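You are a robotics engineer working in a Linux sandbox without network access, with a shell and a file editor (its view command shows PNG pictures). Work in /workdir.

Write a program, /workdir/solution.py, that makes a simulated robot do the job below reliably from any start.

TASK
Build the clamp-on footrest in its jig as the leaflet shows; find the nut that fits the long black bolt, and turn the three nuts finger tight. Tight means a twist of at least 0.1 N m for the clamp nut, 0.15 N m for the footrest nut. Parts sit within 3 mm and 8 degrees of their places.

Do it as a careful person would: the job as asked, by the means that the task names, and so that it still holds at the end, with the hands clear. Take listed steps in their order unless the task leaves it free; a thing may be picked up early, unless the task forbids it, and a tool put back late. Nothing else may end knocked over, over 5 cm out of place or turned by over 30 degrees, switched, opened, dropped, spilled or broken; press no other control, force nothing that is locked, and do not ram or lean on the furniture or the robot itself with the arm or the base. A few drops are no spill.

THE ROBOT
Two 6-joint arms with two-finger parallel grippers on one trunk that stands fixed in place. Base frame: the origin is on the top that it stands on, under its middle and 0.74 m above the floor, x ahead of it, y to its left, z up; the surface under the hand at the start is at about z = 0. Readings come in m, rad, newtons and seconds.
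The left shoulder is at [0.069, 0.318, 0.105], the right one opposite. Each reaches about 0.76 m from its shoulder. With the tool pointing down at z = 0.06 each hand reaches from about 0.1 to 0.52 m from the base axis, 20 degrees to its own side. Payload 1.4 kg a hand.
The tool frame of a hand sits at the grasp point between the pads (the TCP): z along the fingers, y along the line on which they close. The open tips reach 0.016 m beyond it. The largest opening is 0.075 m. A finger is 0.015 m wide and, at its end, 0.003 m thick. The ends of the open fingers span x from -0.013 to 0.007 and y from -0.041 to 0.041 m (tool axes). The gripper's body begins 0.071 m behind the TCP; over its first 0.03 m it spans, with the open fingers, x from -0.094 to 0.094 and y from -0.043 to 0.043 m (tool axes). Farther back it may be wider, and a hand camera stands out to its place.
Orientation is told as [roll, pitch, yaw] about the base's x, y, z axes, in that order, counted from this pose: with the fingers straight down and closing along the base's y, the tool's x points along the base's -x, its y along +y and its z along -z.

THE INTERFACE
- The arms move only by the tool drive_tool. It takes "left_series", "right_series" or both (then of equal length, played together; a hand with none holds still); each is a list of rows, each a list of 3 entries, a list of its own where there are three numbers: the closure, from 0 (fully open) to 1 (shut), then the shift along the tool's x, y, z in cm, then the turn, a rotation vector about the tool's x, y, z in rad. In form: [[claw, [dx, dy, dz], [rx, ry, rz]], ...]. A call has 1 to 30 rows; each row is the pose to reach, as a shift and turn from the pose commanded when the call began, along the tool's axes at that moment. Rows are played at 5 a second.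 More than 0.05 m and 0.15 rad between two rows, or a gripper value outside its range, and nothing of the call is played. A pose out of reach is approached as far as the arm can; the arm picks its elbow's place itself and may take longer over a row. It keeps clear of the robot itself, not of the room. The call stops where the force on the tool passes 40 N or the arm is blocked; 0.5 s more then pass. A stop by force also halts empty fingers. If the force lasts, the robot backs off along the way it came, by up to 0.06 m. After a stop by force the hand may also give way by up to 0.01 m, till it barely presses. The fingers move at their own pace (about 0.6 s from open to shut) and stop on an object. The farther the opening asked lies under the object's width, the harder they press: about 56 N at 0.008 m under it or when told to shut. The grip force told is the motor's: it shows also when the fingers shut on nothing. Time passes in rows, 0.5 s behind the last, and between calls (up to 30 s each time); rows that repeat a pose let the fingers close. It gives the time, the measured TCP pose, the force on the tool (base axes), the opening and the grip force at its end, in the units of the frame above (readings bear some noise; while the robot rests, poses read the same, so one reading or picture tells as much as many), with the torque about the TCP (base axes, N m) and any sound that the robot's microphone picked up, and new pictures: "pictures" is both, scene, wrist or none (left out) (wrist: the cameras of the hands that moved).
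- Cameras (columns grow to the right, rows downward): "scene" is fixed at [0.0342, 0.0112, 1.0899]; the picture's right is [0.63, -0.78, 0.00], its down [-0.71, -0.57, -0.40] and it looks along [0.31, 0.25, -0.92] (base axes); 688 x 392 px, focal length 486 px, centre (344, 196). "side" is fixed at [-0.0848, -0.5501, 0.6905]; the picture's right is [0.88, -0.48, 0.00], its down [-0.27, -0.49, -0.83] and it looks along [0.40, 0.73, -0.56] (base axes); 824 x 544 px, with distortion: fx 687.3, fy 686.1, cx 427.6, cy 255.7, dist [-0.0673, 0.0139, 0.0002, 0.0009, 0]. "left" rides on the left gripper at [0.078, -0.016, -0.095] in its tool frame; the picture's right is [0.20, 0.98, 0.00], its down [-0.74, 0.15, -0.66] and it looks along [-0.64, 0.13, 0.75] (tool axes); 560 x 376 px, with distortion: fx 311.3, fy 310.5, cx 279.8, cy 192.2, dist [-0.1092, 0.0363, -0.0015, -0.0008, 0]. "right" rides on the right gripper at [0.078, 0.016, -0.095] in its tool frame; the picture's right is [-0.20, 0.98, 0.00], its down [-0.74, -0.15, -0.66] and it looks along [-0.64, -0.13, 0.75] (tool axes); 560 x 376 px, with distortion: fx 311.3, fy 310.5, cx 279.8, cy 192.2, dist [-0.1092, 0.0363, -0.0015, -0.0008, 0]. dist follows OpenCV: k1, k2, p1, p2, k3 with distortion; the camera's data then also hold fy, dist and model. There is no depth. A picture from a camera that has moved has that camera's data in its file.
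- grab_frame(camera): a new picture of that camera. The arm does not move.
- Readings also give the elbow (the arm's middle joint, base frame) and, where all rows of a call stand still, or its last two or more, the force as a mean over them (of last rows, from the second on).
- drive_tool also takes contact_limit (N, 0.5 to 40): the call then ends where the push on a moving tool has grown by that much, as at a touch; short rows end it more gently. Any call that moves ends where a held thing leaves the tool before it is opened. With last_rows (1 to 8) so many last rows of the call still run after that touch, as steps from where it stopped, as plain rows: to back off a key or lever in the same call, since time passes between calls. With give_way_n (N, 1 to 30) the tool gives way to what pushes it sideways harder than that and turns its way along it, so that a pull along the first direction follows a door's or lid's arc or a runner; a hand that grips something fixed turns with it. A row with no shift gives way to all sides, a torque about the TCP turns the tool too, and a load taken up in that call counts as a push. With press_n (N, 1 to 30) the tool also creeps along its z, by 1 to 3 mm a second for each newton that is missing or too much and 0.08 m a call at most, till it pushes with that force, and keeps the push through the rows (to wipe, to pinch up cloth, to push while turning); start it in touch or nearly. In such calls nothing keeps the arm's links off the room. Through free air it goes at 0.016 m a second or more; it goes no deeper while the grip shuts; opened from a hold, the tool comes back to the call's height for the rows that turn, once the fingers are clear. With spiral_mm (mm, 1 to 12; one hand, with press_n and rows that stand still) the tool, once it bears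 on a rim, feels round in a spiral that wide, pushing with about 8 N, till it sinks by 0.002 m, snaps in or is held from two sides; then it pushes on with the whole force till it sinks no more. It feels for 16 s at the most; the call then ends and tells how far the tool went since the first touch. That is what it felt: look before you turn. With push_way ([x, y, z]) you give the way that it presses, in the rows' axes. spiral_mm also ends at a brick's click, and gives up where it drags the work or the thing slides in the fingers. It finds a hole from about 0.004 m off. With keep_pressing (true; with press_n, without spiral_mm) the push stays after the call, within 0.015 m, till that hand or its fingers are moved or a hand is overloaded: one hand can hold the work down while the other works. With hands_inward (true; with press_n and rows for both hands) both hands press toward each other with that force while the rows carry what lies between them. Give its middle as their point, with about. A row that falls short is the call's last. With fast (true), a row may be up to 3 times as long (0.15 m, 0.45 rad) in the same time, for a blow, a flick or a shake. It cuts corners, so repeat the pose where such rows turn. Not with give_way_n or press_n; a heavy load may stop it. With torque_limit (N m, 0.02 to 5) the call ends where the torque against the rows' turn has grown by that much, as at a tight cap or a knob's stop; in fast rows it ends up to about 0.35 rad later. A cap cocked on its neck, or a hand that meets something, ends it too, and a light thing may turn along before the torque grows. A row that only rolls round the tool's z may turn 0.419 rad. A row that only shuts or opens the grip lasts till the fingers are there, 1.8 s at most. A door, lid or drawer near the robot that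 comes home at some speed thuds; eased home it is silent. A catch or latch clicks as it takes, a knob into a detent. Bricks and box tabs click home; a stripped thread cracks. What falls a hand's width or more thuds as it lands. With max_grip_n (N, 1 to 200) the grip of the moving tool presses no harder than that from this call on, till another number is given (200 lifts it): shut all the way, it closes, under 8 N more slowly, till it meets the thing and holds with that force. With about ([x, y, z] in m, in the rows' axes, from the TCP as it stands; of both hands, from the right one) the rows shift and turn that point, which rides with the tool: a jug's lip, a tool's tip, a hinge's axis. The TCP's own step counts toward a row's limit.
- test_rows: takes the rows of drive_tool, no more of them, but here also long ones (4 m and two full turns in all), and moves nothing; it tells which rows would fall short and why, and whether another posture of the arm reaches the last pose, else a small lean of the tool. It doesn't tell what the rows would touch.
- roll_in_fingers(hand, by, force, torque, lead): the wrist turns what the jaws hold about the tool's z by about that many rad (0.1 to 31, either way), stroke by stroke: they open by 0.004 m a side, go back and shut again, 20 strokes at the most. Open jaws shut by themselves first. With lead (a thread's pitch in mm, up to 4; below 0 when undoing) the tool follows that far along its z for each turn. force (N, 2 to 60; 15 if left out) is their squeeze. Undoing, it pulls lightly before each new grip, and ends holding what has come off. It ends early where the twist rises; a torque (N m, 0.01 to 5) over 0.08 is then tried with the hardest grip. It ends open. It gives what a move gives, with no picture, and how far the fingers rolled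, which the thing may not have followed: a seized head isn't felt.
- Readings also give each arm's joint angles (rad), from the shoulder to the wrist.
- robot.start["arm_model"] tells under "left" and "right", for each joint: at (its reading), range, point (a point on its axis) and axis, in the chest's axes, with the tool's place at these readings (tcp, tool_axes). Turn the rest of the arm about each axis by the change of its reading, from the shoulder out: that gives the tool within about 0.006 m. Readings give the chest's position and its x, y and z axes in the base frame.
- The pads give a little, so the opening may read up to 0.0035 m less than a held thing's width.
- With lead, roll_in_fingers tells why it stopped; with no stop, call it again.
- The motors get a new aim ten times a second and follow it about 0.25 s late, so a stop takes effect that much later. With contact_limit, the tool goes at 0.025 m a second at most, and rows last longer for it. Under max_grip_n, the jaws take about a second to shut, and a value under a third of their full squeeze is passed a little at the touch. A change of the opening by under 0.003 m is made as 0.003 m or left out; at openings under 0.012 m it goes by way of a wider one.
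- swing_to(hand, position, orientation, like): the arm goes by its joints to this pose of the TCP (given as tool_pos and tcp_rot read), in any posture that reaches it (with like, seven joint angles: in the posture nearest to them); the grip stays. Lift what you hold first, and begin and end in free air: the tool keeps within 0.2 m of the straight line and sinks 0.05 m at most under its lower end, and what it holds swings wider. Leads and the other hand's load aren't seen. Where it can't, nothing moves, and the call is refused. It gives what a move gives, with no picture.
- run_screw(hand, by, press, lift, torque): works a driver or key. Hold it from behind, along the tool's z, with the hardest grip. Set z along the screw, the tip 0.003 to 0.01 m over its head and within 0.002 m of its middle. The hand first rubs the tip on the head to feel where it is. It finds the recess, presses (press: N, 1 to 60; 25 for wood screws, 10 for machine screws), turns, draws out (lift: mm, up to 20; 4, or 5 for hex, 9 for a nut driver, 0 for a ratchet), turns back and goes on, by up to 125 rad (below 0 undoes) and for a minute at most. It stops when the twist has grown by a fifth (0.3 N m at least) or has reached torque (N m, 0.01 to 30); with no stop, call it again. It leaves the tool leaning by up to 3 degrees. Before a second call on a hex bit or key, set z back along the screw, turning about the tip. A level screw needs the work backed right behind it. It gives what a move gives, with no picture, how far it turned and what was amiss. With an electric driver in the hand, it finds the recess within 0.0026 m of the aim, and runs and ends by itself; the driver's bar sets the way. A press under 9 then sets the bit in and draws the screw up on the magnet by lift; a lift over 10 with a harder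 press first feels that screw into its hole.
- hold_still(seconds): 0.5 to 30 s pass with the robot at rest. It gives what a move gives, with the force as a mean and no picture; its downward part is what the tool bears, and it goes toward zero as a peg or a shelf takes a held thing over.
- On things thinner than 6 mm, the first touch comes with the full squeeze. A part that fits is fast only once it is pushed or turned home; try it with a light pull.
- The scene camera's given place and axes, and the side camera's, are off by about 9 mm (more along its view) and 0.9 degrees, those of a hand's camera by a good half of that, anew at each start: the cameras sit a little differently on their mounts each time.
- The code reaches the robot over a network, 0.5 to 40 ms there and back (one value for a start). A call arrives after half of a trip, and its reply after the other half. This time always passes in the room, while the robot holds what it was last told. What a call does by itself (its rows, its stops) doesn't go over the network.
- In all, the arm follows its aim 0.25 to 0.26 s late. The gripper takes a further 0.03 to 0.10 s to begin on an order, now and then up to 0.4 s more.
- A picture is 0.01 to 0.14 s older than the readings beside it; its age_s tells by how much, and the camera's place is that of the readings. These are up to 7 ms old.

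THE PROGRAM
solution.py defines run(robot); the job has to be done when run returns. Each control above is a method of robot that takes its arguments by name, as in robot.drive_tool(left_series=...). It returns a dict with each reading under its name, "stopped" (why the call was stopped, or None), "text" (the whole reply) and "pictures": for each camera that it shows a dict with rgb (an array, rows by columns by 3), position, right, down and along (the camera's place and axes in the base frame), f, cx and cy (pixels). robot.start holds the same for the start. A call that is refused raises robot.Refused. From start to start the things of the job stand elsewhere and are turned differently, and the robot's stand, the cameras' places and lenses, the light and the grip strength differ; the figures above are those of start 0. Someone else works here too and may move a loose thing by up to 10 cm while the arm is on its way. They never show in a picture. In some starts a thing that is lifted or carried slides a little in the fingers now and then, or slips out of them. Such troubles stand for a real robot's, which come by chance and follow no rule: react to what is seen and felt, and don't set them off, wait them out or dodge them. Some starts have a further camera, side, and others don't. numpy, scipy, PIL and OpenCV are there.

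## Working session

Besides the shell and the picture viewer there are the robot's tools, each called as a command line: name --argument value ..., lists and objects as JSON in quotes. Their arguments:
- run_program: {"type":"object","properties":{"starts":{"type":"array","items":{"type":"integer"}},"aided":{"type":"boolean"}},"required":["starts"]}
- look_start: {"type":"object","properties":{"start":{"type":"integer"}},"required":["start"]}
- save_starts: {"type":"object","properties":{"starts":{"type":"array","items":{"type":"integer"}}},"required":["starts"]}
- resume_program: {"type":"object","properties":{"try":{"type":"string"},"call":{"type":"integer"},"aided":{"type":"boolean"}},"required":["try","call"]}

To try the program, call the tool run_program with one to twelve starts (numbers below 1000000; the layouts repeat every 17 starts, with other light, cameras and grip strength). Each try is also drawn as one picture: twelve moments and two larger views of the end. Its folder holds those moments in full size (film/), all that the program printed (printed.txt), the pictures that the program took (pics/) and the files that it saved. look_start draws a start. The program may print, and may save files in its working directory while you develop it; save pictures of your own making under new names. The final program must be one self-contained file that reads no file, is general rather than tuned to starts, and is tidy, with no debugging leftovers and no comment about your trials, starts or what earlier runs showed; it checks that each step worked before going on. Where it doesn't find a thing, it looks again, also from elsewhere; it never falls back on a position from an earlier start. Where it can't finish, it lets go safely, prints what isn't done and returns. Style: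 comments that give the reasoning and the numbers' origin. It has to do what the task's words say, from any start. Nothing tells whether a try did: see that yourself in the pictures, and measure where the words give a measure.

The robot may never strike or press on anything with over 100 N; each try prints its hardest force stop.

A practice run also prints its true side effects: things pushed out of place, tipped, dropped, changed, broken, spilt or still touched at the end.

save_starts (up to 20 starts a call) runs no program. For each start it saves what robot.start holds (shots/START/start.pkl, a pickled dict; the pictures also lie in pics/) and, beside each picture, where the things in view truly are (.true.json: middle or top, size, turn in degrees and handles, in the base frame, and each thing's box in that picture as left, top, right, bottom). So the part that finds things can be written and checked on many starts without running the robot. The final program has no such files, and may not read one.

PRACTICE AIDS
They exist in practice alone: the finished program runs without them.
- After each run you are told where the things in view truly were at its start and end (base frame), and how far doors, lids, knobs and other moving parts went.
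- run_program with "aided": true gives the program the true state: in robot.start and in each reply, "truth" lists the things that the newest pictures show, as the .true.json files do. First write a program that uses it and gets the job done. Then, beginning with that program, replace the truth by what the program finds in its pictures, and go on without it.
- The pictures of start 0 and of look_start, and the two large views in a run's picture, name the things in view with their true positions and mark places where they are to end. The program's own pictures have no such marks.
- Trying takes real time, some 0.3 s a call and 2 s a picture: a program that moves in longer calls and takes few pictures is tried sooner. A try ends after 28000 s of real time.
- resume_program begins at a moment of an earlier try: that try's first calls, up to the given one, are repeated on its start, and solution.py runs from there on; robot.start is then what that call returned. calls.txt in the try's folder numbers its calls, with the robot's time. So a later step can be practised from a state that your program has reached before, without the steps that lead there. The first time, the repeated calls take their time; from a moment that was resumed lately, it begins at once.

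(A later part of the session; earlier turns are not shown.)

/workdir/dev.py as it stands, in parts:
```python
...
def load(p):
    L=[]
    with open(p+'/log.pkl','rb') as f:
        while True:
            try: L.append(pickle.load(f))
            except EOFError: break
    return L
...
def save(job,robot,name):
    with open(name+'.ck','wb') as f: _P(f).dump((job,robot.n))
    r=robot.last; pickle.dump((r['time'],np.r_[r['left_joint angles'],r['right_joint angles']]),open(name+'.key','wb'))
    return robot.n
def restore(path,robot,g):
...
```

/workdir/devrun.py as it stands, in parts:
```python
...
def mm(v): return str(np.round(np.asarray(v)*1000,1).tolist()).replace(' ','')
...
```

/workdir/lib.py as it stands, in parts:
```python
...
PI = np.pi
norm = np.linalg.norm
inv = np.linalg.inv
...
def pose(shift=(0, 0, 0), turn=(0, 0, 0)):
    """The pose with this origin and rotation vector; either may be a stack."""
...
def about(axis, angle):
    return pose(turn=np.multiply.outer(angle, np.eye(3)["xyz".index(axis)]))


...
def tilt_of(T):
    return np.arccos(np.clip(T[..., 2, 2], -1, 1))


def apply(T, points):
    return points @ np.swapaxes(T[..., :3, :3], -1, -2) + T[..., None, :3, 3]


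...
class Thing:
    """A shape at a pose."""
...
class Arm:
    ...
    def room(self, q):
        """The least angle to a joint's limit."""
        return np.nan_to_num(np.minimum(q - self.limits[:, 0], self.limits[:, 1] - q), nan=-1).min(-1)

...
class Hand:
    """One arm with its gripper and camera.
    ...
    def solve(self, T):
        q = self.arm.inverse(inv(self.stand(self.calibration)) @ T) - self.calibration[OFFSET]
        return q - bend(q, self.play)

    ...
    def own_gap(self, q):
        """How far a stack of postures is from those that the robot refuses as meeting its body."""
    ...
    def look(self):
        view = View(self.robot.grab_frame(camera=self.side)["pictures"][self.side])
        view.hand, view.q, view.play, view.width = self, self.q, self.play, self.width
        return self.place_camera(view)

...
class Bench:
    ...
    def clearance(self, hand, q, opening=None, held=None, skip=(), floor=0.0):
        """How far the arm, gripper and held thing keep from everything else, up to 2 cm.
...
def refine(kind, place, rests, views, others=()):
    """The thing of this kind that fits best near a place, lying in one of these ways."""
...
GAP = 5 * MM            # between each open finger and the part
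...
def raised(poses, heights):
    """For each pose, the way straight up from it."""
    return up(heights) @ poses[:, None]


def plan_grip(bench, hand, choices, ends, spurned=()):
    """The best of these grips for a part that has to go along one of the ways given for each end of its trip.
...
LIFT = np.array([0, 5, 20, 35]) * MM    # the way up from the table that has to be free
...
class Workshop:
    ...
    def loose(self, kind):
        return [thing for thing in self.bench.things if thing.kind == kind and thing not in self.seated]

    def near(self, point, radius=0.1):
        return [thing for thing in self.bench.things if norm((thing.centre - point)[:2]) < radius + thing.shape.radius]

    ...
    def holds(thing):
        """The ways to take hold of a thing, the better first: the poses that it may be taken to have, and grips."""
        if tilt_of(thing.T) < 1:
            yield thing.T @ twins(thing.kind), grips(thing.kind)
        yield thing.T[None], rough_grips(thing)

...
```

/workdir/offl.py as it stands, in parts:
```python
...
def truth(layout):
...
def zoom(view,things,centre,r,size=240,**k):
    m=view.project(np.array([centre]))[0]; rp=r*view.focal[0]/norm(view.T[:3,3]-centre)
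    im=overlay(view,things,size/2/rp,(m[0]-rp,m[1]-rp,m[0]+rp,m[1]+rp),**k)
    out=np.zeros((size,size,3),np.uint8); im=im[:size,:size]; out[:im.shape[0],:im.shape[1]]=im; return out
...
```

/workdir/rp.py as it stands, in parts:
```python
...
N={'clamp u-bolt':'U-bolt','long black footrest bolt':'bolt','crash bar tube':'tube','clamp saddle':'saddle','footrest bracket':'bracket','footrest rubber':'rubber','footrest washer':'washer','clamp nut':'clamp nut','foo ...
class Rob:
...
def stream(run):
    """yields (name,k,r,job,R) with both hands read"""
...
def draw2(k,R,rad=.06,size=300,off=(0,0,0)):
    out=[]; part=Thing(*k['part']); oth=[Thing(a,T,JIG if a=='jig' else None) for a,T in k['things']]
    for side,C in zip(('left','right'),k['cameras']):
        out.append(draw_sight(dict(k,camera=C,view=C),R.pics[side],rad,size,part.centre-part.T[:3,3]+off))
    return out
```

```bash
cd /workdir; cat src/g_calib.py; sed -n 268,284p src/e_hand.py; cat rp.py offl.py t18.py t19.py t4.py
```

```text
# ---------------------------------------------------------------------------------- calibration

def blue(rgb):
    """The jig's blue: its share of blue over red is about 0.25, and the table's about -0.3."""
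    rgb = cv2.blur(rgb, (3, 3)).astype(float)
    return (rgb[..., 2] - rgb[..., 0]) / (rgb[..., 2] + rgb[..., 0] + 10) > 0.06


def jig_guesses(views):
    """Places on the table where a patch of the plate's size is blue and its surroundings are not."""
    xs, ys = np.arange(0, 0.62, 0.005), np.arange(-0.75, 0.8, 0.005)
    cells = grid(xs, ys, [0.015])
    count = total = 0
    for view in views:
        pixels = view.project(cells)
        count = count + view.shows(pixels)
        total = total + view.shows(pixels) * view.read(blue(view.rgb), pixels)
    share = (total / np.maximum(count, 1)).reshape(len(xs), len(ys))
    score = 2 * ndimage.uniform_filter(share, 25, mode="constant") - 1.5 * ndimage.uniform_filter(share, 41)
    score = ndimage.gaussian_filter(score, 1)
    peaks = np.argwhere((score == ndimage.maximum_filter(score, 31)) & (score > 0.25))
    return [pose((xs[i], ys[j], 0)) for i, j in sorted(peaks, key=lambda p: -score[tuple(p)])[:3]]


def tour(hand, q):
    """An order of these postures that always goes to the nearest one next."""
    left, order, at = list(range(len(q))), [], hand.q
    while left:
        order.append(min(left, key=lambda i: norm((q[i] - at) * (2, 1, 1, 1, 1, 1))))
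        left.remove(order[-1])
        at = q[order[-1]]
    return order


def views_from(bench, hand, postures):
    views = []
    for i in tour(hand, postures):
        try:
            bench.travel(hand, postures[i], hold=5)
            if not hand.held and hand.opening < OPEN:
                hand.grip(OPEN)
            views.append(hand.look())
        except Trouble as trouble:
            print("a view is left out:", trouble)
    return views


def jig_views(bench, hand, jig, count):
    """Pictures of the jig from postures that differ as much as they can."""
    for lowest, farthest in ((0.6, 0.36), (0.4, 0.46)):       # lower and farther only if the jig is out of reach
        q, _ = bench.viewpoints(hand, jig[:3, 3] + (0, 0, 0.02), np.arange(0.2, farthest, 0.05), lowest=lowest)
        q = q[::len(q) // 1200 + 1]
        q = q[bench.clearance(hand, q, floor=hand.floor - 0.01) > 0.015]
        if len(q) > 20 * count:
            break
    if len(q) < count:
        raise Trouble("the jig cannot be seen from enough sides")
    spread = q * (1, 1, 1, 1, 1.3, 0.6)
    chosen = [norm(spread - spread.mean(0), axis=1).argmin()]
    while len(chosen) < count:
        chosen.append(norm(spread[:, None] - spread[chosen], axis=2).min(1).argmax())
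    return views_from(bench, hand, q[chosen])


def calibrate(hand, views, jig, jig_known):
    """Fit the hand's calibration, and the jig's pose unless it is known, to pictures of the jig."""
    q, play = np.array([view.q for view in views]), np.array([view.play for view in views])

    def place(x):
        cameras = hand.tool_at(q, play, x[:17]) @ hand.mount(x[:17])
        return inv(cameras) @ moved(jig, np.r_[x[17:19], 0, 0, 0, x[19]])

    doubt = np.r_[CALIBRATION_DOUBT, [1e-6] * 3 if jig_known else (0.015, 0.015, 0.3)]
    x = np.r_[hand.calibration, 0, 0, 0]
    if not hand.calibrated:
        # At first the jig shows up to 50 pixels from where it is expected, too far to match edges.
        # So the middles of the blue patches are matched first, and the jig's turn by their overlap.
        patches = []
        for view, T in zip(views, place(x)):
            labels, n = ndimage.label(blue(view.rgb) & ~view.blind)
            near = ndimage.binary_dilation(view.silhouette(JIG, T), iterations=25)
            patches.append(ndimage.binary_fill_holes(labels == 1 + np.bincount(labels[near], minlength=n + 2)[1:].argmax()))
        middle = np.array([[0, 0, 0.015]])
        for step in range(7):
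            if step in (2, 4) and not jig_known:
                def overlap(yaw):
                    masks = [view.silhouette(JIG, T) & ~view.blind for view, T in zip(views, place(np.r_[x[:19], yaw]))]
                    return sum((a & b).sum() / max((a | b).sum(), 1) for a, b in zip(masks, patches))
                best = max(x[19] + (np.arange(-PI, PI, PI / 18) if step == 2 else np.arange(-0.12, 0.13, 0.03)), key=overlap)
                jig, x[19] = jig @ about("z", best), 0
                x[17:19] = about("z", -best)[:2, :2] @ x[17:19]
            masks = [view.silhouette(JIG, T) & ~view.blind for view, T in zip(views, place(x))]
            good = np.array([min(a.sum(), b.sum()) > 1500 for a, b in zip(masks, patches)])
            if good.sum() < 4:
                raise Trouble("no jig here")
            miss = np.array([np.subtract(ndimage.center_of_mass(b), ndimage.center_of_mass(a))[::-1]
                             for a, b, ok in zip(masks, patches, good) if ok]).ravel()
            at = np.array([views[0].pixels(apply(place(x + 1e-6 * e), middle))[good].ravel()
                           for e in np.vstack([np.zeros(20), np.eye(20)])])
            J = (at[1:] - at[0]).T / 1e-6
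            w = 1 / (1 + (miss / (60 if step < 2 else 8)) ** 2) / 4 ** 2
            x += np.linalg.solve(J.T @ (J * w[:, None]) + np.diag(doubt ** -2), J.T @ (w * miss) - x / doubt ** 2)
    # Edges of one picture err together by about 0.3 pixels, so each of some hundreds counts as 5 pixels.
    sights = [(view, JIG, ()) for view in views]
    x, _ = fit(sights, place, x, doubt, (10, 8, 6, 5, 4, 3), np.zeros(20), noise=5)
    # Now the fingers are near enough to be matched too. They tie the camera to the tool.
    hand.calibration, hand.calibrated = x[:17], True
    bare = [copy.copy(hand.place_camera(view)) for view in views if view.width > OPEN - 0.001]
    for view in bare:
        view.blind = np.arange(len(view.blind))[:, None] + 0 * view.blind > RAIL_ROW
    x, _ = fit(sights + [(view, OPEN_FINGERS, ()) for view in bare],
               lambda x: np.concatenate([place(x), [inv(hand.mount(x[:17]))] * len(bare)]),
               x, doubt, (10, 8, 6, 4, 3, 2, 2), np.zeros(20), noise=5)
    found = fit(sights, place, x, np.full(20, 1e-9), (2,))[1]
    if found < 0.35:
        hand.calibration, hand.calibrated = np.zeros(17), False
        raise Trouble("the jig's edges do not fit")
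    hand.calibration = x[:17]
    for view in views:
        hand.sample = hand.place_camera(view)
    return moved(jig, np.r_[x[17:19], 0, 0, 0, x[19]]), found


def survey(bench, hand, centre, radius, seen):
    """Look over the table round a centre, till it all has been seen well from two sides, as far as it can be."""
    cells = grid(np.arange(-0.03, 0.56, 0.025), np.arange(-0.7, 0.76, 0.025), [0.005])
    cells = cells[norm(cells[:, :2] - centre[:2], axis=1) < radius]
    random, sample = np.random.default_rng(len(seen)), hand.sample
    q = random.uniform(np.maximum(hand.arm.limits[:, 0] + 0.06, (-1.8, -0.8, 0.8, 0.2, 0.7, -3)),
                       np.minimum(hand.arm.limits[:, 1] - 0.06, (1.8, 0.8, 2.4, 3, 2.45, 3)), (30000, 6))
    tools = hand.tool_at(q)
    keep = (tools[:, 2, 3] > hand.floor + 0.02) & (tools[:, 2, 3] < 0.25) & ((tools @ hand.mount())[:, 2, 2] < -0.45)
    q = q[keep & (tools[:, 0, 3] > 0.05) & (abs(tools[:, 1, 3]) < 0.65)][:1000]
    q = q[hand.own_gap(q) > 0.03]
    q = q[bench.clearance(hand, q, floor=hand.floor - 0.01) > 0.015]

    def quality(camera):
        """About the pixels per millimetre on each cell, up to 1.2."""
        eye, local = camera[:3, 3], apply(inv(camera), cells)
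        rays = cells - eye
        length = norm(rays, axis=1)
        hidden = ~sample.shows(sample.pixels(local)) | (local[:, 2] < 0)
        for post in [(0, 0)] + [other.arm.base for other in bench.hands]:
            t = np.clip(rays[:, :2] @ (post - eye[:2]) / (rays[:, :2] ** 2).sum(1), 0, 1)
            hidden |= norm(eye[:2] + t[:, None] * rays[:, :2] - post, axis=1) < 0.045
        return np.minimum(0.31 / length * np.sqrt(eye[2] / length), 1.2) * ~hidden

    best = np.sort([np.zeros(len(cells))] * 2 + [quality(view.T) for view in seen], axis=0)[-2:]
    options = np.array([quality(camera) for camera in hand.tool_at(q) @ hand.mount()])
    chosen = []
    while len(chosen) < 16:
        gain = (np.maximum(options - best[1], 0) + 0.6 * np.maximum(np.minimum(options, best[1]) - best[0], 0)).sum(1)
        gain[chosen] = 0
        if gain.max() < 5:
            break
        chosen.append(gain.argmax())
        best = np.sort([*best, options[chosen[-1]]], axis=0)[-2:]
    return views_from(bench, hand, q[chosen])
        off = inv(start) @ T
        x = np.r_[off[:3, 3], turn_of(off)]
        n = int(max(norm(x[:3]) / step, norm(x[3:]) / (10 * step))) + 1
        return self.solve(moved(start, np.outer(np.arange(1, n + 1) / n, x)))

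    def glide(self, T, step=4 * MM, **options):
        """Go straight to T, by so much a row."""
        path = self.line(T, step)
        if self.arm.room(path).min() < -0.01:
            raise Trouble("a straight move is out of reach")
        self.follow(path, **options)

    def rise(self, height):
        """Go straight up by this height, or as far as the joints allow."""
        path = self.line(up(height) @ self.tool)
        path = path[np.cumprod(self.arm.room(path) > min(0.01, self.arm.room(self.q) - 0.01)).astype(bool)]
        if len(path):
# offline replay of the sights
from offl import *
import re,os
N={'clamp u-bolt':'U-bolt','long black footrest bolt':'bolt','crash bar tube':'tube','clamp saddle':'saddle','footrest bracket':'bracket','footrest rubber':'rubber','footrest washer':'washer','clamp nut':'clamp nut','footrest nut':'footrest nut'}
class Rob:
    def __init__(s): s.pics={}; s.n=0; s.notes=[]
    def grab_frame(s,camera): return s.pics[camera]
    def note(s,tag,**k): s.notes.append(k)
lib.note=lambda *a,**k: None
lib.mm=lambda v: str(np.round(np.asarray(v)*1000,1).tolist()).replace(' ','')
def load_job(run):
    ck=run[5:]+'/s0'
    if not os.path.exists(run+'/s0.ck'): ck=re.search(r'resumed (\S+)',open(run+'/printed.txt').read())[1]
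    R=Rob(); job=dev.restore(ck,R,vars(lib)); job.hand.other,job.helper.other=job.helper,job.hand
    return job,R
def stream(run):
    """yields (name,k,r,job,R) with both hands read"""
    job,R=load_job(run); f=open(run+'/log.pkl','rb')
    while True:
        try: n,k,r=pickle.load(f)
        except EOFError: return
        if 'left_joint angles' in r:
            for h in job.hands: h.read(r)
        if n=='grab_frame': R.pics[k['camera']]=r; R.last=r
        yield n,k,r,job,R
def true_of(run,job,r,kind,near):
    J=truth(int(run.split('start')[1]))[1]; G=job.jig.T@inv(pose(J))
    tr=[(apply(G,np.array([t['centre']]))[0],t) for t in r.get('truth',[]) if N.get(t['name'])==kind]
    return min(tr,key=lambda p:norm(p[0]-near)) if tr else (np.full(3,np.nan),{'tilt':-1})
def replay(run,kinds=None):
    """runs Job.sight anew on each logged sight; yields (kind,first,old pose,new note,truth)"""
    first=True
    for n,k,r,job,R in stream(run):
        if n=='note:over': first=True
        if n=='note:sight2' and (not kinds or k['part'][0] in kinds):
            kind=k['part'][0]; h=job.hand
            if first:
                h.held=Thing(kind,k['before']); h.held_width=h.width; h.error=job.helper.error=np.eye(4)
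                if kind=='rubber': h.held.shape=rubber_shape(h.width/MM,range(9,64,9))
            th=[Thing(a,T) for a,T in k['things'] if a!='jig']; job.seated=th
            job.sight(th[-1] if k['onto'] else None,k.get('touching',False)); new=R.notes[-1]
            yield kind,first,k,new,true_of(run,job,R.last,kind,Thing(kind,k['part'][1]).centre),job,R
            first=False
if __name__=='__main__':
    for run in sorted(glob.glob('runs/'+sys.argv[1]+'*')):
        line=''; E=[]
        for kind,first,k,new,(c,t),job,R in replay(run,sys.argv[2:]):
            if first: print(line[:200]) if line else 0; line=run[-2:]+' %-5s'%kind[:5]
            T=new['part'][1]; e=(Thing(kind,T).centre-c)*1000; E.append([*e,np.degrees(tilt_of(T))-t['tilt']])
            line+=' %.0f,%.0f,%.0f/%.0f'%(*(np.round(e)+0.),round(E[-1][3])+0.)
        print(line[:200]); print('mean',np.nanmean(E,0),'std',np.nanstd(E,0))
def draw2(k,R,rad=.06,size=300,off=(0,0,0)):
    out=[]; part=Thing(*k['part']); oth=[Thing(a,T,JIG if a=='jig' else None) for a,T in k['things']]
    for side,C in zip(('left','right'),k['cameras']):
        out.append(draw_sight(dict(k,camera=C,view=C),R.pics[side],rad,size,part.centre-part.T[:3,3]+off))
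    return out
# offline replay helpers
from lib import *
import lib,dev,json,pickle,glob,time,sys
from mont import mont
np.set_printoptions(precision=2,suppress=True,linewidth=200)
def truth(layout):
    seen={}
    for c in ['scene','side','left','right']:
        for t in json.load(open(f'/workdir/shots/{layout%17}/pics/000_{c}.true.json'))['things']: seen[(t['name'],tuple(t['centre']))]=t
    N={'clamp u-bolt':'U-bolt','long black footrest bolt':'bolt','crash bar tube':'tube','clamp saddle':'saddle','footrest bracket':'bracket','footrest rubber':'rubber','footrest washer':'washer','clamp nut':'clamp nut','footrest nut':'footrest nut'}
    out=[(N[t['name']],np.array(t['centre']),t['yaw'],t['tilt']) for t in seen.values() if t['name'] in N]
    u=[o[1] for o in out if o[0]=='U-bolt'][0]
    out+=[('oversize nut',np.array([u[0]+.08,u[1]-.28,.008]),-50,0),('undersize nut',np.array([u[0]+.08,u[1]-.34,.007]),-70,0)]
    return out,np.array([u[0]+.115,u[1]-.152,0])
class Fake:
    def __init__(s,start): s.start=start
    def grab_frame(s,camera): return s.next
def replay(run):
    """views of the survey runs, calibrated"""
    L=dev.load(run); R=Fake(L[0][2]); hs=[Hand(R,s) for s in('left','right')]; B=Bench(hs); h=hs[0]; V=[]; jig=None
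    for n,k,r in L[1:]:
        if 'left_joint angles' in r:
            for g in hs: g.read(r)
        if n=='grab_frame':
            R.next=r
            if k['camera']=='left': V.append(h.look())
            elif k['camera']=='scene': scene=View(r['pictures']['scene'])
        if n=='note:jigviews':
            jig,found=calibrate(h,V,k['G'],False)
            for v in V: v.T=h.tool_at(v.q,v.play)@h.mount()
    return B,h,V,jig,scene
def bgr(rgb,gam=0.7): return np.clip(255*(rgb[...,::-1]/255.)**gam,0,255).astype(np.uint8)
def overlay(view,things,sc=1,crop=None,col=(0,0,255),gam=0.7):
    im=cv2.resize(bgr(view.rgb,gam),None,fx=sc,fy=sc,interpolation=cv2.INTER_CUBIC); U=[]
    for t in things:
        _,uv,_=view.edges(t.shape,inv(view.T)@t.T); U.append(uv)
        for p in (uv+.5)*sc-.5: cv2.circle(im,(int(round(p[0]*8)),int(round(p[1]*8))),6,col,-1,cv2.LINE_AA,3)
    if crop: x0,y0,x1,y1=[int(v*sc) for v in crop]; im=im[max(y0,0):y1,max(x0,0):x1]
    return im
def zoom(view,things,centre,r,size=240,**k):
    m=view.project(np.array([centre]))[0]; rp=r*view.focal[0]/norm(view.T[:3,3]-centre)
    im=overlay(view,things,size/2/rp,(m[0]-rp,m[1]-rp,m[0]+rp,m[1]+rp),**k)
    out=np.zeros((size,size,3),np.uint8); im=im[:size,:size]; out[:im.shape[0],:im.shape[1]]=im; return out
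def fast(run):
    """like replay, with the stored calibration"""
    L=dev.load(run); R=Fake(L[0][2]); hs=[Hand(R,s) for s in('left','right')]; B=Bench(hs); h=hs[0]; V=[]
    h.calibration,jig=pickle.load(open(run+'/cal.pkl','rb')); h.calibrated=True
    for n,k,r in L[1:]:
        if 'left_joint angles' in r:
            for g in hs: g.read(r)
        if n=='grab_frame' and k['camera']=='left': R.next=r; V.append(h.look())
    return B,h,V,jig
def true_things(run,jig):
    T,J=truth(int(run.split('start')[1])); G=jig@inv(pose(J)); out=[]
    for k,c,yaw,tilt in T:
        sh=SHAPES[k]; P=G@pose(c)@about('z',np.radians(yaw+(90 if k=='tube' else 0)))@pose(-sh.centre); t=Thing(k,P); t.tilt=tilt; out.append(t)
    return out
RUNS=sorted(glob.glob('/workdir/runs/00[67]_start*'))
def sights(run):
    L=dev.load(run); out=[]
    for i,(n,k,r) in enumerate(L):
        if n=='grab_frame': last=r
        if n=='note:sight': out.append((k,last))
    return out
def draw_sight(k,r,rad=0.045,size=300,off=(0,0,0),raw=False):
    v=View(next(iter(r['pictures'].values()))); v.T=k['camera']
    part=Thing(k['part'][0],k['camera']@inv(k['view'])@k['part'][1]); oth=[Thing(a,T,JIG if a=='jig' else None) for a,T in k['things']]
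    c=part.T[:3,3]+off; m=v.project(c[None])[0]; rp=rad*v.focal[0]/norm(v.T[:3,3]-c); sc=size/2/rp
    im=cv2.resize(bgr(v.rgb),None,fx=sc,fy=sc,interpolation=cv2.INTER_CUBIC); al=[part]+oth
    for t in [] if raw else al:
        _,uv,_=v.edges(t.shape,inv(v.T)@t.T,[(o.shape,inv(v.T)@o.T) for o in al if o is not t])
        for p in (uv+.5)*sc-.5: cv2.circle(im,(int(round(p[0]*8)),int(round(p[1]*8))),6,(0,0,255) if t is part else (0,255,0),-1,cv2.LINE_AA,3)
    im=cv2.copyMakeBorder(im,size,size,size,size,cv2.BORDER_CONSTANT); x,y=((m-rp)*sc).astype(int)+size
    return im[max(y,0):y+size,max(x,0):x+size]

def save(ims,n=4,name='v/a.png'):
    ims=[cv2.resize(i,ims[0].shape[1::-1]) if i.size else 0*ims[0] for i in ims]; ims+=[0*ims[0]]*(-len(ims)%n)
    cv2.imwrite(name,np.vstack([np.hstack(ims[i:i+n]) for i in range(0,len(ims),n)]))
def scatter(sets,size=380,equal=False):
    A=np.vstack([s for s,c in sets]); lo,hi=A.min(0),A.max(0)
    if equal: hi=lo+(hi-lo).max()
    im=np.full((size,size,3),255,np.uint8)
    for S,c in sets:
        for p in (S-lo)/(hi-lo)*(size-20)+10: cv2.circle(im,(int(p[0]),size-int(p[1])),1,c,-1)
    cv2.putText(im,'x %.3g..%.3g y %.3g..%.3g'%(lo[0],hi[0],lo[1],hi[1]),(5,12),0,0.4,(0,0,0)); return im
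from rp import *; mm=lib.mm
run=glob.glob('runs/'+sys.argv[1])[0]; ims=[]; want=eval(sys.argv[3])
for i,(kind,first,k,new,(c,t),job,R) in enumerate(replay(run,[sys.argv[2]])):
    if i in want: ims+=draw2(new,R,float(sys.argv[4])); print(i,new['score'],t['tilt'],mm(Thing(*new['part']).centre-c))
    if i>=max(want): break
save(ims)
from rp import *
# zooms of all left views (call range) on a point
run=glob.glob('runs/'+sys.argv[1])[0]; ims=[]
for a,b,p in eval(sys.argv[2]):
  for n,k,r,job,R in stream(run):
    if n=='grab_frame' and k['camera']=='left' and a<=r['_n']<=b:
        v=job.hand.look(); P=np.array(p)*MM
        if v.shows(v.project(P[None]))[0] and norm(v.T[:3,3]-P)<.3: ims.append(zoom(v,[],P,.025,200)); cv2.putText(ims[-1],'%d %.2f'%(r['_n'],norm(v.T[:3,3]-P)),(2,12),0,.45,(0,0,255))
save(ims[:18],6)
from offl import *
import pickle
def start(l): return pickle.load(open(f'shots/{l}/start.pkl','rb'))
lib.Hand.allowed=lambda s,q: s.own_gap(q).min()>0.002
lib.views_from=lambda b,h,q: q
for l in eval(sys.argv[1]):
    R=Fake(start(l)); R.next=R.start; job=Job(R); hs=job.hands; B=job.bench; h=hs[0]; hs[1].calibrated=True; hs[1].sample=hs[1].look(); hs[1].q=h.q=PARKED
    T,J=truth(l); jig=pose(J); TT=true_things('start%d'%l,jig); job.jig=Thing('jig',jig,JIG); t0=time.time()
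    o=['L',np.ptp(jig_views(B,h,jig,10),axis=0).round(1)]; B.lean=9
    B.leaflets=[Thing('leaflet',pose((max(J[0]+.12,max(t.T[0,3] for t in TT)+.025),y,0))) for y in(-.21,.21,.63)]
    B.things=[job.jig,Thing('rest',jig@pose((-.12,-.002,0))@about('z',PI/2))]+TT
    o+=['R',np.ptp(jig_views(B,hs[1],jig,10),axis=0).round(1)]
    for step in job.steps:
        k=step.kind; t=[t for t in TT if t.kind==k][0]; TT.remove(t)
        t.T[2,3]={'bracket':.0101,'tube':.014,'U-bolt':.003}.get(k,0)
        e=[raised(t.T@twins(k),LIFT),job.ways(step)]
        p=plan_grip(B,h,grips(k),e); nv=len(B.postures_to_see(h,t.centre,3)); t.rest=resting(k)
        if not p or nv<3: o.append('**%s v%d'%(k[:3],nv))
        B.things.remove(t); h.floor=.09; q0=h.q
        if p:
            seat=e[1][p[3][1],0]; h.held=Thing(k,inv(p[1])); h.width=p[2]; hover=step.stops[0][0]*MM+.012-seat[2,3]
            path=h.solve(up(np.r_[hover-.012,0,hover])@seat@p[1]); h.q=path[-1]
            q=B.posture_to_watch(hs[1],h,path); B.route(hs[1],q); c=(h.tool_at(path[0])@h.held.T@np.r_[h.held.shape.centre,1])[:3]
            a=(hs[1].tool_at(q)@hs[1].mount())[:3,3]-c; b=(h.tool_at(path[0])@h.mount())[:3,3]-c
            o.append('%s %.0f/%.0f'%(k[:2],norm(a)*100,np.degrees(np.arccos(a@b/norm(a)/norm(b))))); h.held=None; h.q=q0
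        t.T=jig@step.seat; B.things.append(t)
    print(l,'%.0fs'%(time.time()-t0),*o)
```

```bash
cd /workdir; grep -n -A28 "checkpoint 3" runs/022_start43/notes.txt | cut -c1-220; echo; grep -n -A30 "checkpoint 4" runs/022_start46/notes.txt | cut -c1-200; python3 rp.py 022_start43 saddle
```

```text
55:checkpoint 3 call 261
56-inspect saddle 3 [0.71] saddle [358.8,345.9,0.0] 0.0
57-saddle plan 0.01 pitch -0.2 [-0.0,-2.8,18.4]
58- over 0.71 [-0.5,1.5,0.0]
59- at [-0.8,0.0,-0.2]
60- held 0.61 0.60 0.0 -0.5
61- sight 0.63 S [0.2,0.0,-0.6] [-1.4,14.1,0.7] arm [-0.2,0.7,-0.4] [-0.4,0.4,-1.6]
62- sight 0.58 S [-0.1,0.0,0.1] [-2.1,-5.2,-3.7] arm [-0.1,1.8,-0.4] [-0.9,0.4,-1.4]
63-  miss [-0.2,1.6,-0.2]
64- sight 0.57  [-0.0,0.0,0.1] [0.1,1.7,0.9] arm [-0.8,0.4,-0.1] [-0.8,0.4,-1.4]
65-  miss [-0.2,-1.9,1.0]
66- sight 0.60  [0.0,0.0,-0.0] [-0.9,-0.1,-1.5] arm [-0.4,1.2,-0.4] [-0.4,0.3,-1.5]
67-  miss [0.0,0.4,-0.6]
68- sight 0.62  [-0.0,-0.0,0.1] [1.1,1.9,1.5] arm [-0.5,1.9,-0.1] [-0.5,0.2,-1.6]
69-  in True [0.0,0.0,0.0] [-0.7,0.6,1.3]
70-  caught [0.6,-0.4,11.5] 0 [1.0, -1.1, 12.1]
71-  caught [0.6,0.2,11.4] 1 [2.4, -0.7, 11.9]
72-  caught [0.6,0.2,11.1] 2 [1.8, 0.1, 11.2]
73- sight 0.74 S [-9.6,-0.0,-19.6] [3.5,458.6,5.6] arm [-0.9,-0.2,-0.4] [0.2,0.1,-1.5]
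74- down 0 [-2.3,5.8,32.3] [-441.3,-4.2,-5.1] [0.7, 0.5, 8.8]
75-  caught [-2.9,2.0,11.8] 0 [1.9, -0.7, 6.4]
76-  caught [-2.7,1.4,11.7] 1 [-0.2, 0.6, 10.8]
77-  caught [-2.1,1.8,11.6] 2 [-2.1, -0.3, 9.4]
78- sight 0.48 S [1.6,0.0,0.6] [3.2,133.2,-0.2] arm [0.0,1.2,-0.6] [-0.3,0.1,-1.8]
79- down 0 [-1.8,-0.2,32.1] [-431.4,2.7,-7.8] [-0.6, 0.6, 12.2]
80-TROUBLE the saddle does not go down
81-TROUBLE there is no place to put the saddle down
82-TROUBLE there is no place to put the saddle down

71:checkpoint 4 call 311
72-inspect bracket 3 [0.81] bracket [201.1,72.0,9.0] 0.54
73-rest 0.23 [-41.6,-37.0]
74-inspect bracket 3 [0.8] bracket [201.1,69.2,6.5] 0.53
75-rest 0.33 [-41.4,-33.0]
76-TROUBLE the bracket is out of reach
77-inspect bracket 3 [0.81] bracket [201.5,71.9,8.3] 0.55
78-inspect bracket 3 [0.81] bracket [201.5,67.4,8.1] 0.54
79-TROUBLE the bracket is out of reach
80-inspect bracket 3 [0.79] bracket [200.7,72.6,10.7] 0.55
81-inspect bracket 3 [0.8] bracket [202.8,68.7,8.6] 0.55
82-TROUBLE the bracket is out of reach
43 saddl -1,1,0/0 0,0,0/-1 0,1,0/0 -1,1,0/0 0,0,0/-1 8,1,21/24 4,0,20/16
mean [1.39 0.59 5.87 5.58] std [2.97 0.28 9.28 9.41]
```

```bash
cd /workdir; cat > t20.py <<'E'
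from rp import *; mm=lib.mm
run=glob.glob('runs/'+sys.argv[1])[0]; kind=sys.argv[2]; want=eval(sys.argv[3]); ims=[]; i=0
for n,k,r,job,R in stream(run):
    if n=='note:sight2' and k['part'][0]==kind:
        if i in want:
            ims+=draw2(k,R,float(sys.argv[4]))
            J=truth(int(run.split('start')[1]))[1]
            print(i,[(N[t['name']][:4],mm(np.array(t['centre'])-J),t['tilt'],t['yaw']) for t in R.last.get('truth',[]) if t['name'] in N and norm(np.array(t['centre'])[:2]-J[:2])<.08])
            print('   est',[(a[:4],mm((inv(job.jig.T)@np.r_[Thing(a,T).centre,1])[:3]),np.degrees(tilt_of(T)).round(1)) for a,T in [k['part']]+k['things'][1:]])
        i+=1
        if i>max(want): break
save(ims)
E
python3 t20.py 022_start43 saddle "[3,4,5]" 0.05
```

```text
3 [('U-bo', '[-0.0,28.0,42.0]', 0, -90.0), ('bolt', '[-0.0,-45.0,99.0]', 0, 148.0), ('tube', '[1.0,28.0,34.0]', 75, 90.0), ('sadd', '[-0.0,27.0,83.0]', 0, 90.0)]
   est [('sadd', '[-0.6,27.6,82.9]', np.float64(0.1)), ('bolt', '[0.1,-44.9,99.0]', np.float64(0.3)), ('tube', '[0.5,28.3,33.5]', np.float64(0.3)), ('U-bo', '[-0.6,27.9,41.4]', np.float64(0.1))]
4 [('U-bo', '[-0.0,28.0,42.0]', 0, -90.0), ('bolt', '[-0.0,-45.0,99.0]', 0, 148.0), ('tube', '[1.0,28.0,34.0]', 75, 90.0), ('sadd', '[-0.0,27.0,72.0]', 1, 89.0)]
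   est [('sadd', '[0.0,27.3,72.0]', np.float64(0.2)), ('bolt', '[0.1,-44.9,99.0]', np.float64(0.3)), ('tube', '[0.5,28.3,33.5]', np.float64(0.3)), ('U-bo', '[-0.6,27.9,41.4]', np.float64(0.1))]
5 [('U-bo', '[-0.0,28.0,43.0]', 4, -90.0), ('bolt', '[-0.0,-45.0,99.0]', 0, 148.0), ('tube', '[1.0,28.0,34.0]', 79, 91.0), ('sadd', '[1.0,29.0,60.0]', 1, 90.0)]
   est [('sadd', '[8.8,29.8,80.6]', np.float64(25.3)), ('bolt', '[0.1,-44.9,99.0]', np.float64(0.3)), ('U-bo', '[-0.6,27.9,41.4]', np.float64(0.1)), ('tube', '[0.5,28.3,33.5]', np.float64(0.3))]
```

View /workdir/v/a.png

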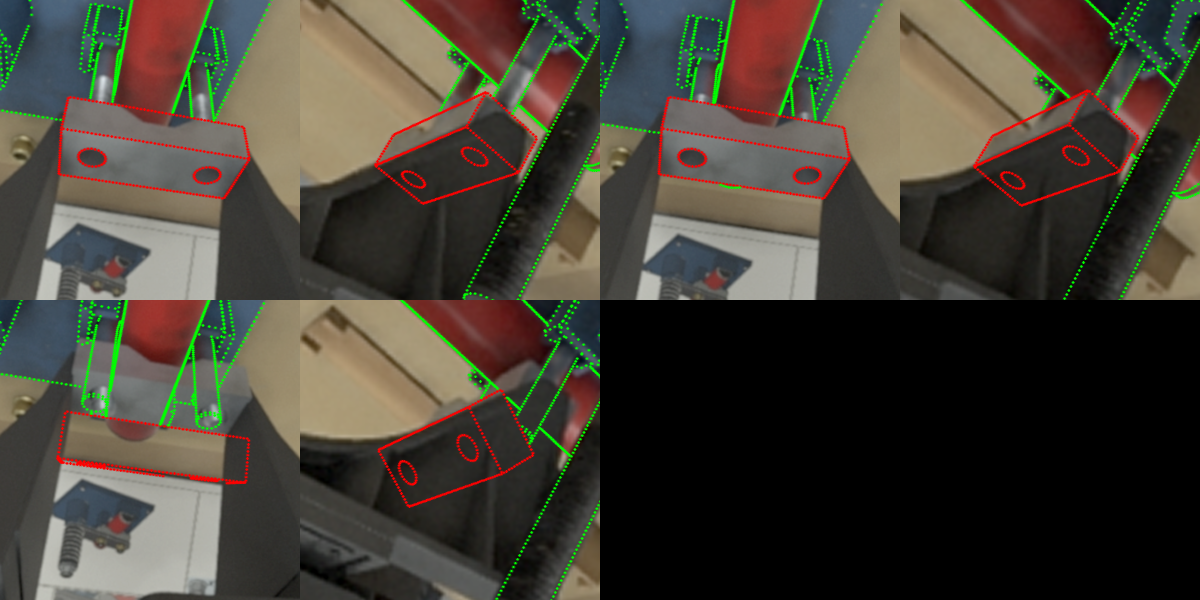

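```bash
cd /workdir; cat > t21.py <<'E'
from rp import *; mm=lib.mm
run='runs/022_start46'; V=[]
for n,k,r,job,R in stream(run):
    if n=='grab_frame' and k['camera']=='left' and r['_n']>311:
        V.append(job.hand.look()); tr=r.get('truth',[])
        if len(V)==3: break
print([(t['name'],t['centre'],t['tilt'],t['yaw']) for t in tr if 'brack' in t['name']], mm(job.jig.T[:3,3]))
ck=dev.restore('022_start46/s4',R,vars(lib)); s=ck.loose('bracket')[0]
t=refine('bracket',s.place,s.rests,V); print(t.score,t.T)
pickle.dump((t.T,t.rest),open('o1/br.pkl','wb'))
b=Thing('rest',job.jig.T@pose((-.120,-.002,0))@about('z',PI/2))
save([zoom(v,[t,b],t.centre,.08,400) for v in V]+[zoom(v,[],t.centre,.08,400) for v in V],3)
E
python3 t21.py
```

```text
[('footrest bracket', [0.204, 0.071, 0.01], 32, -79.0)] [345.5,130.4,0.0]
0.8097557067327216 [[ 0.16  0.85 -0.5   0.2 ]
 [-0.99  0.14 -0.08  0.07]
 [ 0.01  0.51  0.86  0.01]
 [ 0.    0.    0.    1.  ]]Traceback (most recent call last):
  File "/workdir/t21.py", line 10, in <module>
    pickle.dump((t.T,t.rest),open('o1/br.pkl','wb'))
                             ~~~~^^^^^^^^^^^^^^^^^^
NotADirectoryError: [Errno 20] Not a directory: 'o1/br.pkl'
```

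View /workdir/v/a.png

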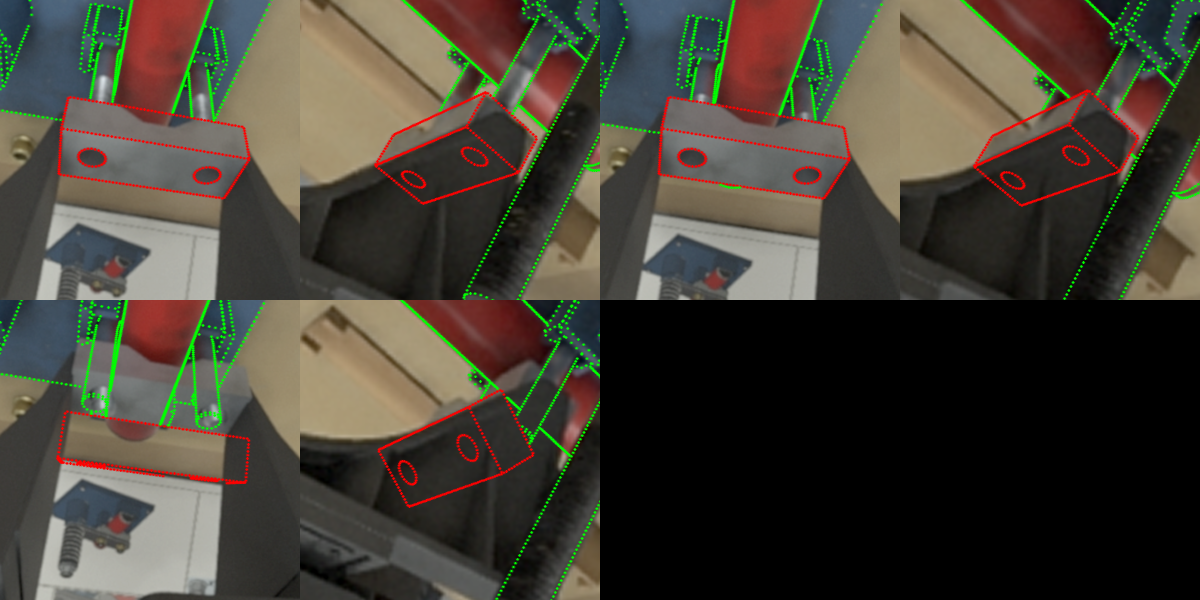

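```bash
cd /workdir; sed -i "s#o1/br.pkl#v/br.pkl#" t21.py; python3 t21.py
```

```text
[('footrest bracket', [0.204, 0.071, 0.01], 32, -79.0)] [345.5,130.4,0.0]
0.8097557067327216 [[ 0.16  0.85 -0.5   0.2 ]
 [-0.99  0.14 -0.08  0.07]
 [ 0.01  0.51  0.86  0.01]
 [ 0.    0.    0.    1.  ]]
```

View /workdir/v/a.png

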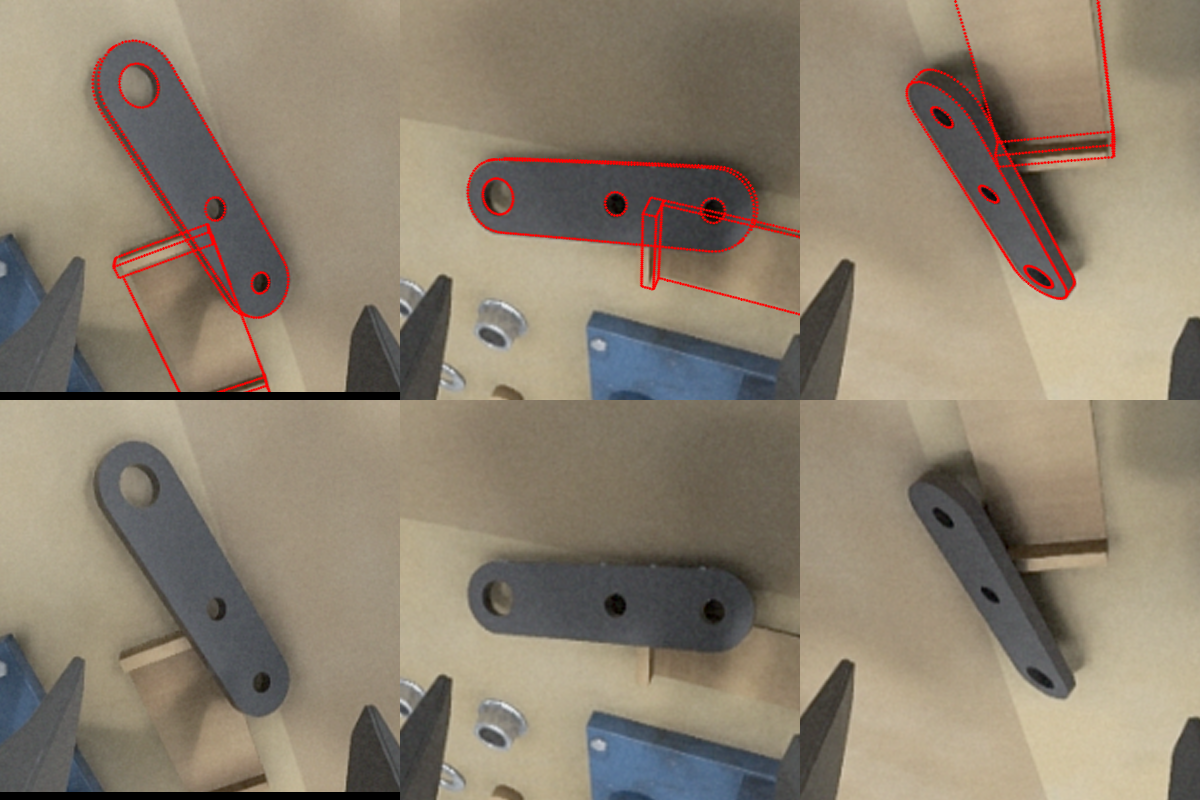

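```bash
cd /workdir; ls runs | tail -40 | tr '\n' ' '; echo; grep -h "TROUBLE" runs/01[89]*/notes.txt runs/02*/notes.txt | sed 's/[-0-9.]\+/N/g' | sort | uniq -c | sort -rn; grep "not seated" runs/02*/notes.txt; grep -h "left out" runs/02*/printed.txt | sort | uniq -c; grep -h "^rest\|^puck" runs/02*/notes.txt | tr '\n' ';'; grep -h " seated" runs/022*/notes.txt | cut -d' ' -f3 | sort | head -8 | tr '\n' ' '; cat runs/022_start44/printed.txt; tail -12 runs/022_start44/notes.txt | cut -c1-420
```

```text
007_start9 008_start8 009_start8 010_start8 011_start8 012_start8 013_start8 014_start8 015_start17 015_start18 015_start19 015_start20 015_start21 015_start22 015_start23 015_start24 016_start8 017_start25 017_start27 017_start28 018_start29 018_start30 018_start31 018_start32 018_start33 018_start34 018_start35 018_start36 019_start37 019_start38 019_start39 019_start40 020_start37 021_start38 022_start41 022_start42 022_start43 022_start44 022_start45 022_start46 
      6 TROUBLE the left hand has come down on something
      4 TROUBLE the saddle does not go down
      3 TROUBLE the jig's edges do not fit
      3 TROUBLE the clamp nut has moved
      3 TROUBLE the bracket is out of reach
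      3 TROUBLE the bolt does not go down
      2 TROUBLE there is no place to put the saddle down
      2 TROUBLE the left arm stopped: out of reach
      2 TROUBLE the jig cannot be seen from enough sides
      2 TROUBLE no tube is to be seen
      1 TROUBLE the tube does not go down
      1 TROUBLE the rubber does not go down
      1 TROUBLE the left arm stopped: stopped in row N (left hand): the held thing left the tool; the commanded pose is now the measured one
      1 TROUBLE the left arm stopped: stopped in row N (left hand): the force on the tool passed its limit at N N (the readings are from after the stop); the commanded pose is now the measured one
      1 TROUBLE the fingers missed the bracket N
      1 TROUBLE the bolt does not go in
      1 TROUBLE the UNbolt does not go down
      1 TROUBLE something is in the fingers' way at the tube
      1 TROUBLE something is in the fingers' way at the footrest nut
      1 TROUBLE not seated saddle N True N
      1 TROUBLE not seated clamp nut N False N
      1 TROUBLE no bracket is to be seen
      1 TROUBLE dropped at [N,N,N]
runs/021_start38/notes.txt:TROUBLE not seated clamp nut -1 False 0.0
      1 a view is left out: no free way
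rest 0.37 [-86.9,25.3];rest 0.44 [-121.1,-2.6];rest 0.25 [-122.3,-8.8];rest 0.33 [-41.2,-36.8];rest 0.23 [-41.6,-37.0];rest 0.33 [-41.4,-33.0];0.45 0.51 0.51 0.54 0.54 0.54 0.55 0.55 DONE
 strokes pitch -0.4 [6.63 4.36]
  T 1.93 z148.9 w18.2/18.2 m0.09  T 2.09 z148.3 w18.0/18.0 m0.06  T 2.09 z147.8 w18.0/18.0 m0.07  T 2.10 z147.2 w18.2/18.2 m0.07  T 2.09 z146.6 w18.0/18.0 m0.09  T 2.09 z146.0 w18.0/18.0 m0.07  T 2.10 z145.4 w18.0/18.0 m0.09  T 2.09 z144.8 w18.0/18.0 m0.06  T 2.10 z144.3 w18.0/18.0 m0.07  T 2.09 z143.7 w18.0/18.0 m0.05  T 2.11 z143.1 w18.0/18.0 m0.06  T 2.09 z142.5 w18.0/18.0 m0.07  T 2.09 z141.9 w18.0/18.0 m0.08  T 
  T 0.53 z139.4 w18.0/18.0 m-0.29
 seated 0.54 [-0.5,0.7,-2.2] bol -1.00 [0.0,-0.0,0.0]0 U-b -1.00 [-0.0,0.0,0.0]0 tub 0.83 [0.5,-0.6,-0.3]0 sad 0.12 [-0.1,-0.1,-0.0]0 bra 0.74 [0.8,0.7,-0.4]0 cla 0.57 [0.1,0.0,-0.7]0 cla 0.54 [0.4,-0.2,-0.6]0 rub 0.79 [-0.8,-0.1,0.4]0 was 0.76 [0.6,-0.1,0.3]0 foo 0.54 [-0.2,0.8,0.8]0
 strokes pitch -0.3 [6.63 4.28]
the left arm stopped: stopped in row 3 (left hand): the torque grew by the amount asked; the commanded pose is now the measured one
  T 0.06 z137.3 w18.2/18.2 m-0.28
 strokes pitch -0.3 [6.63 4.28]
the left arm stopped: stopped in row 3 (left hand): the torque grew by the amount asked; the commanded pose is now the measured one
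  T 0.03 z137.2 w18.2/18.2 m-0.13
 seated 0.54 [0.3,1.0,-0.6] bol 0.71 [0.1,0.0,0.0]0 U-b -1.00 [-0.0,0.0,0.0]0 tub 0.79 [0.3,-0.7,-0.1]0 sad -1.00 [-0.0,0.0,0.0]0 bra 0.70 [0.6,0.7,-0.1]0 cla 0.62 [-0.1,-0.1,-0.2]0 cla 0.61 [0.3,-0.2,-0.0]0 rub 0.75 [0.1,0.0,0.2]0 was 0.84 [0.2,-0.4,-0.5]0 foo 0.54 [0.7,0.7,0.2]0
checkpoint 10 call 1084
```

```bash
cd /workdir; cp -r src old/src_022; cat > t22.py <<'E'
from rp import *; mm=lib.mm
lib.Hand.allowed=lambda s,q: s.own_gap(q).min()>0.002
R=Rob(); job=dev.restore('022_start46/s4',R,vars(lib)); B=job.bench; h=job.hand
t=job.loose('bracket')[0]; t.T,t.rest=pickle.load(open('v/br.pkl','rb'))
print([(x.kind,mm(x.centre)) for x in job.near(t.centre,.08)], apply(t.T,t.shape.corners)[:,2].min())
for here,ch in job.holds(t):
    print(len(ch[0]),plan_grip(B,h,ch,[raised(here,LIFT)]))
    q=h.solve(here[0]@ch[0]); ok=h.arm.room(q)>.03
    g=np.array([B.clearance(h,a,w+2*GAP)[0] for a,w in zip(q[ok],ch[1][ok])]); print(ok.sum(),np.sort(g)[-5:]*1000, ch[1][ok][g.argmax()])
E
python3 t22.py; grep -B8 -A4 "come down" runs/022_start42/notes.txt | cut -c1-160
```

```text
[('jig', '[345.5,130.4,27.0]'), ('bracket', '[199.6,71.8,11.6]')] 0.0010384745320710168
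900 None
273 [-2.05 -2.02 -2.01 -2.   -1.99] 0.03
1150 (np.float64(0.02043305884610956), array([[-1.  , -0.  , -0.01, -0.  ],
       [ 0.  ,  0.86, -0.51,  0.  ],
       [ 0.01, -0.51, -0.86,  0.01],
       [ 0.  ,  0.  ,  0.  ,  1.  ]]), np.float64(0.0288622222490168), [np.int64(0)])
429 [0.74 0.74 0.74 0.74 0.74] 0.0288622222490168
  miss [0.1,0.1,1.3]
 sight 0.73  [-0.0,-0.0,-0.0] [0.3,-0.6,1.2] arm [-0.7,0.5,-0.1] [0.7,-0.9,-0.1]
  miss [-0.7,0.6,-2.1]
 sight 0.73  [0.0,-0.0,-0.0] [0.2,0.1,-0.2] arm [-0.0,0.6,-0.4] [0.6,-0.8,-0.2]
  miss [0.9,-0.0,-1.1]
 sight 0.79  [-0.0,-0.0,0.0] [-0.6,-1.2,0.8] arm [-0.1,0.6,0.0] [0.8,-0.9,-0.1]
  in True [0.0,0.0,0.0] [-1.9,4.8,-1.5]
 sight 0.79  [0.0,-0.0,-0.0] [-0.3,0.1,0.4] arm [-0.1,0.5,0.1] [0.8,-0.9,-0.2]
TROUBLE the left hand has come down on something
put down bracket [229.6,127.3,10.0] 0.0
 held 0.77 0.77 0.0 -0.5
inspect bracket 3 [0.81] bracket [226.4,127.3,10.0] 0.0
bracket plan 0.31 pitch -0.6 [5.3,0.0,12.4]
```

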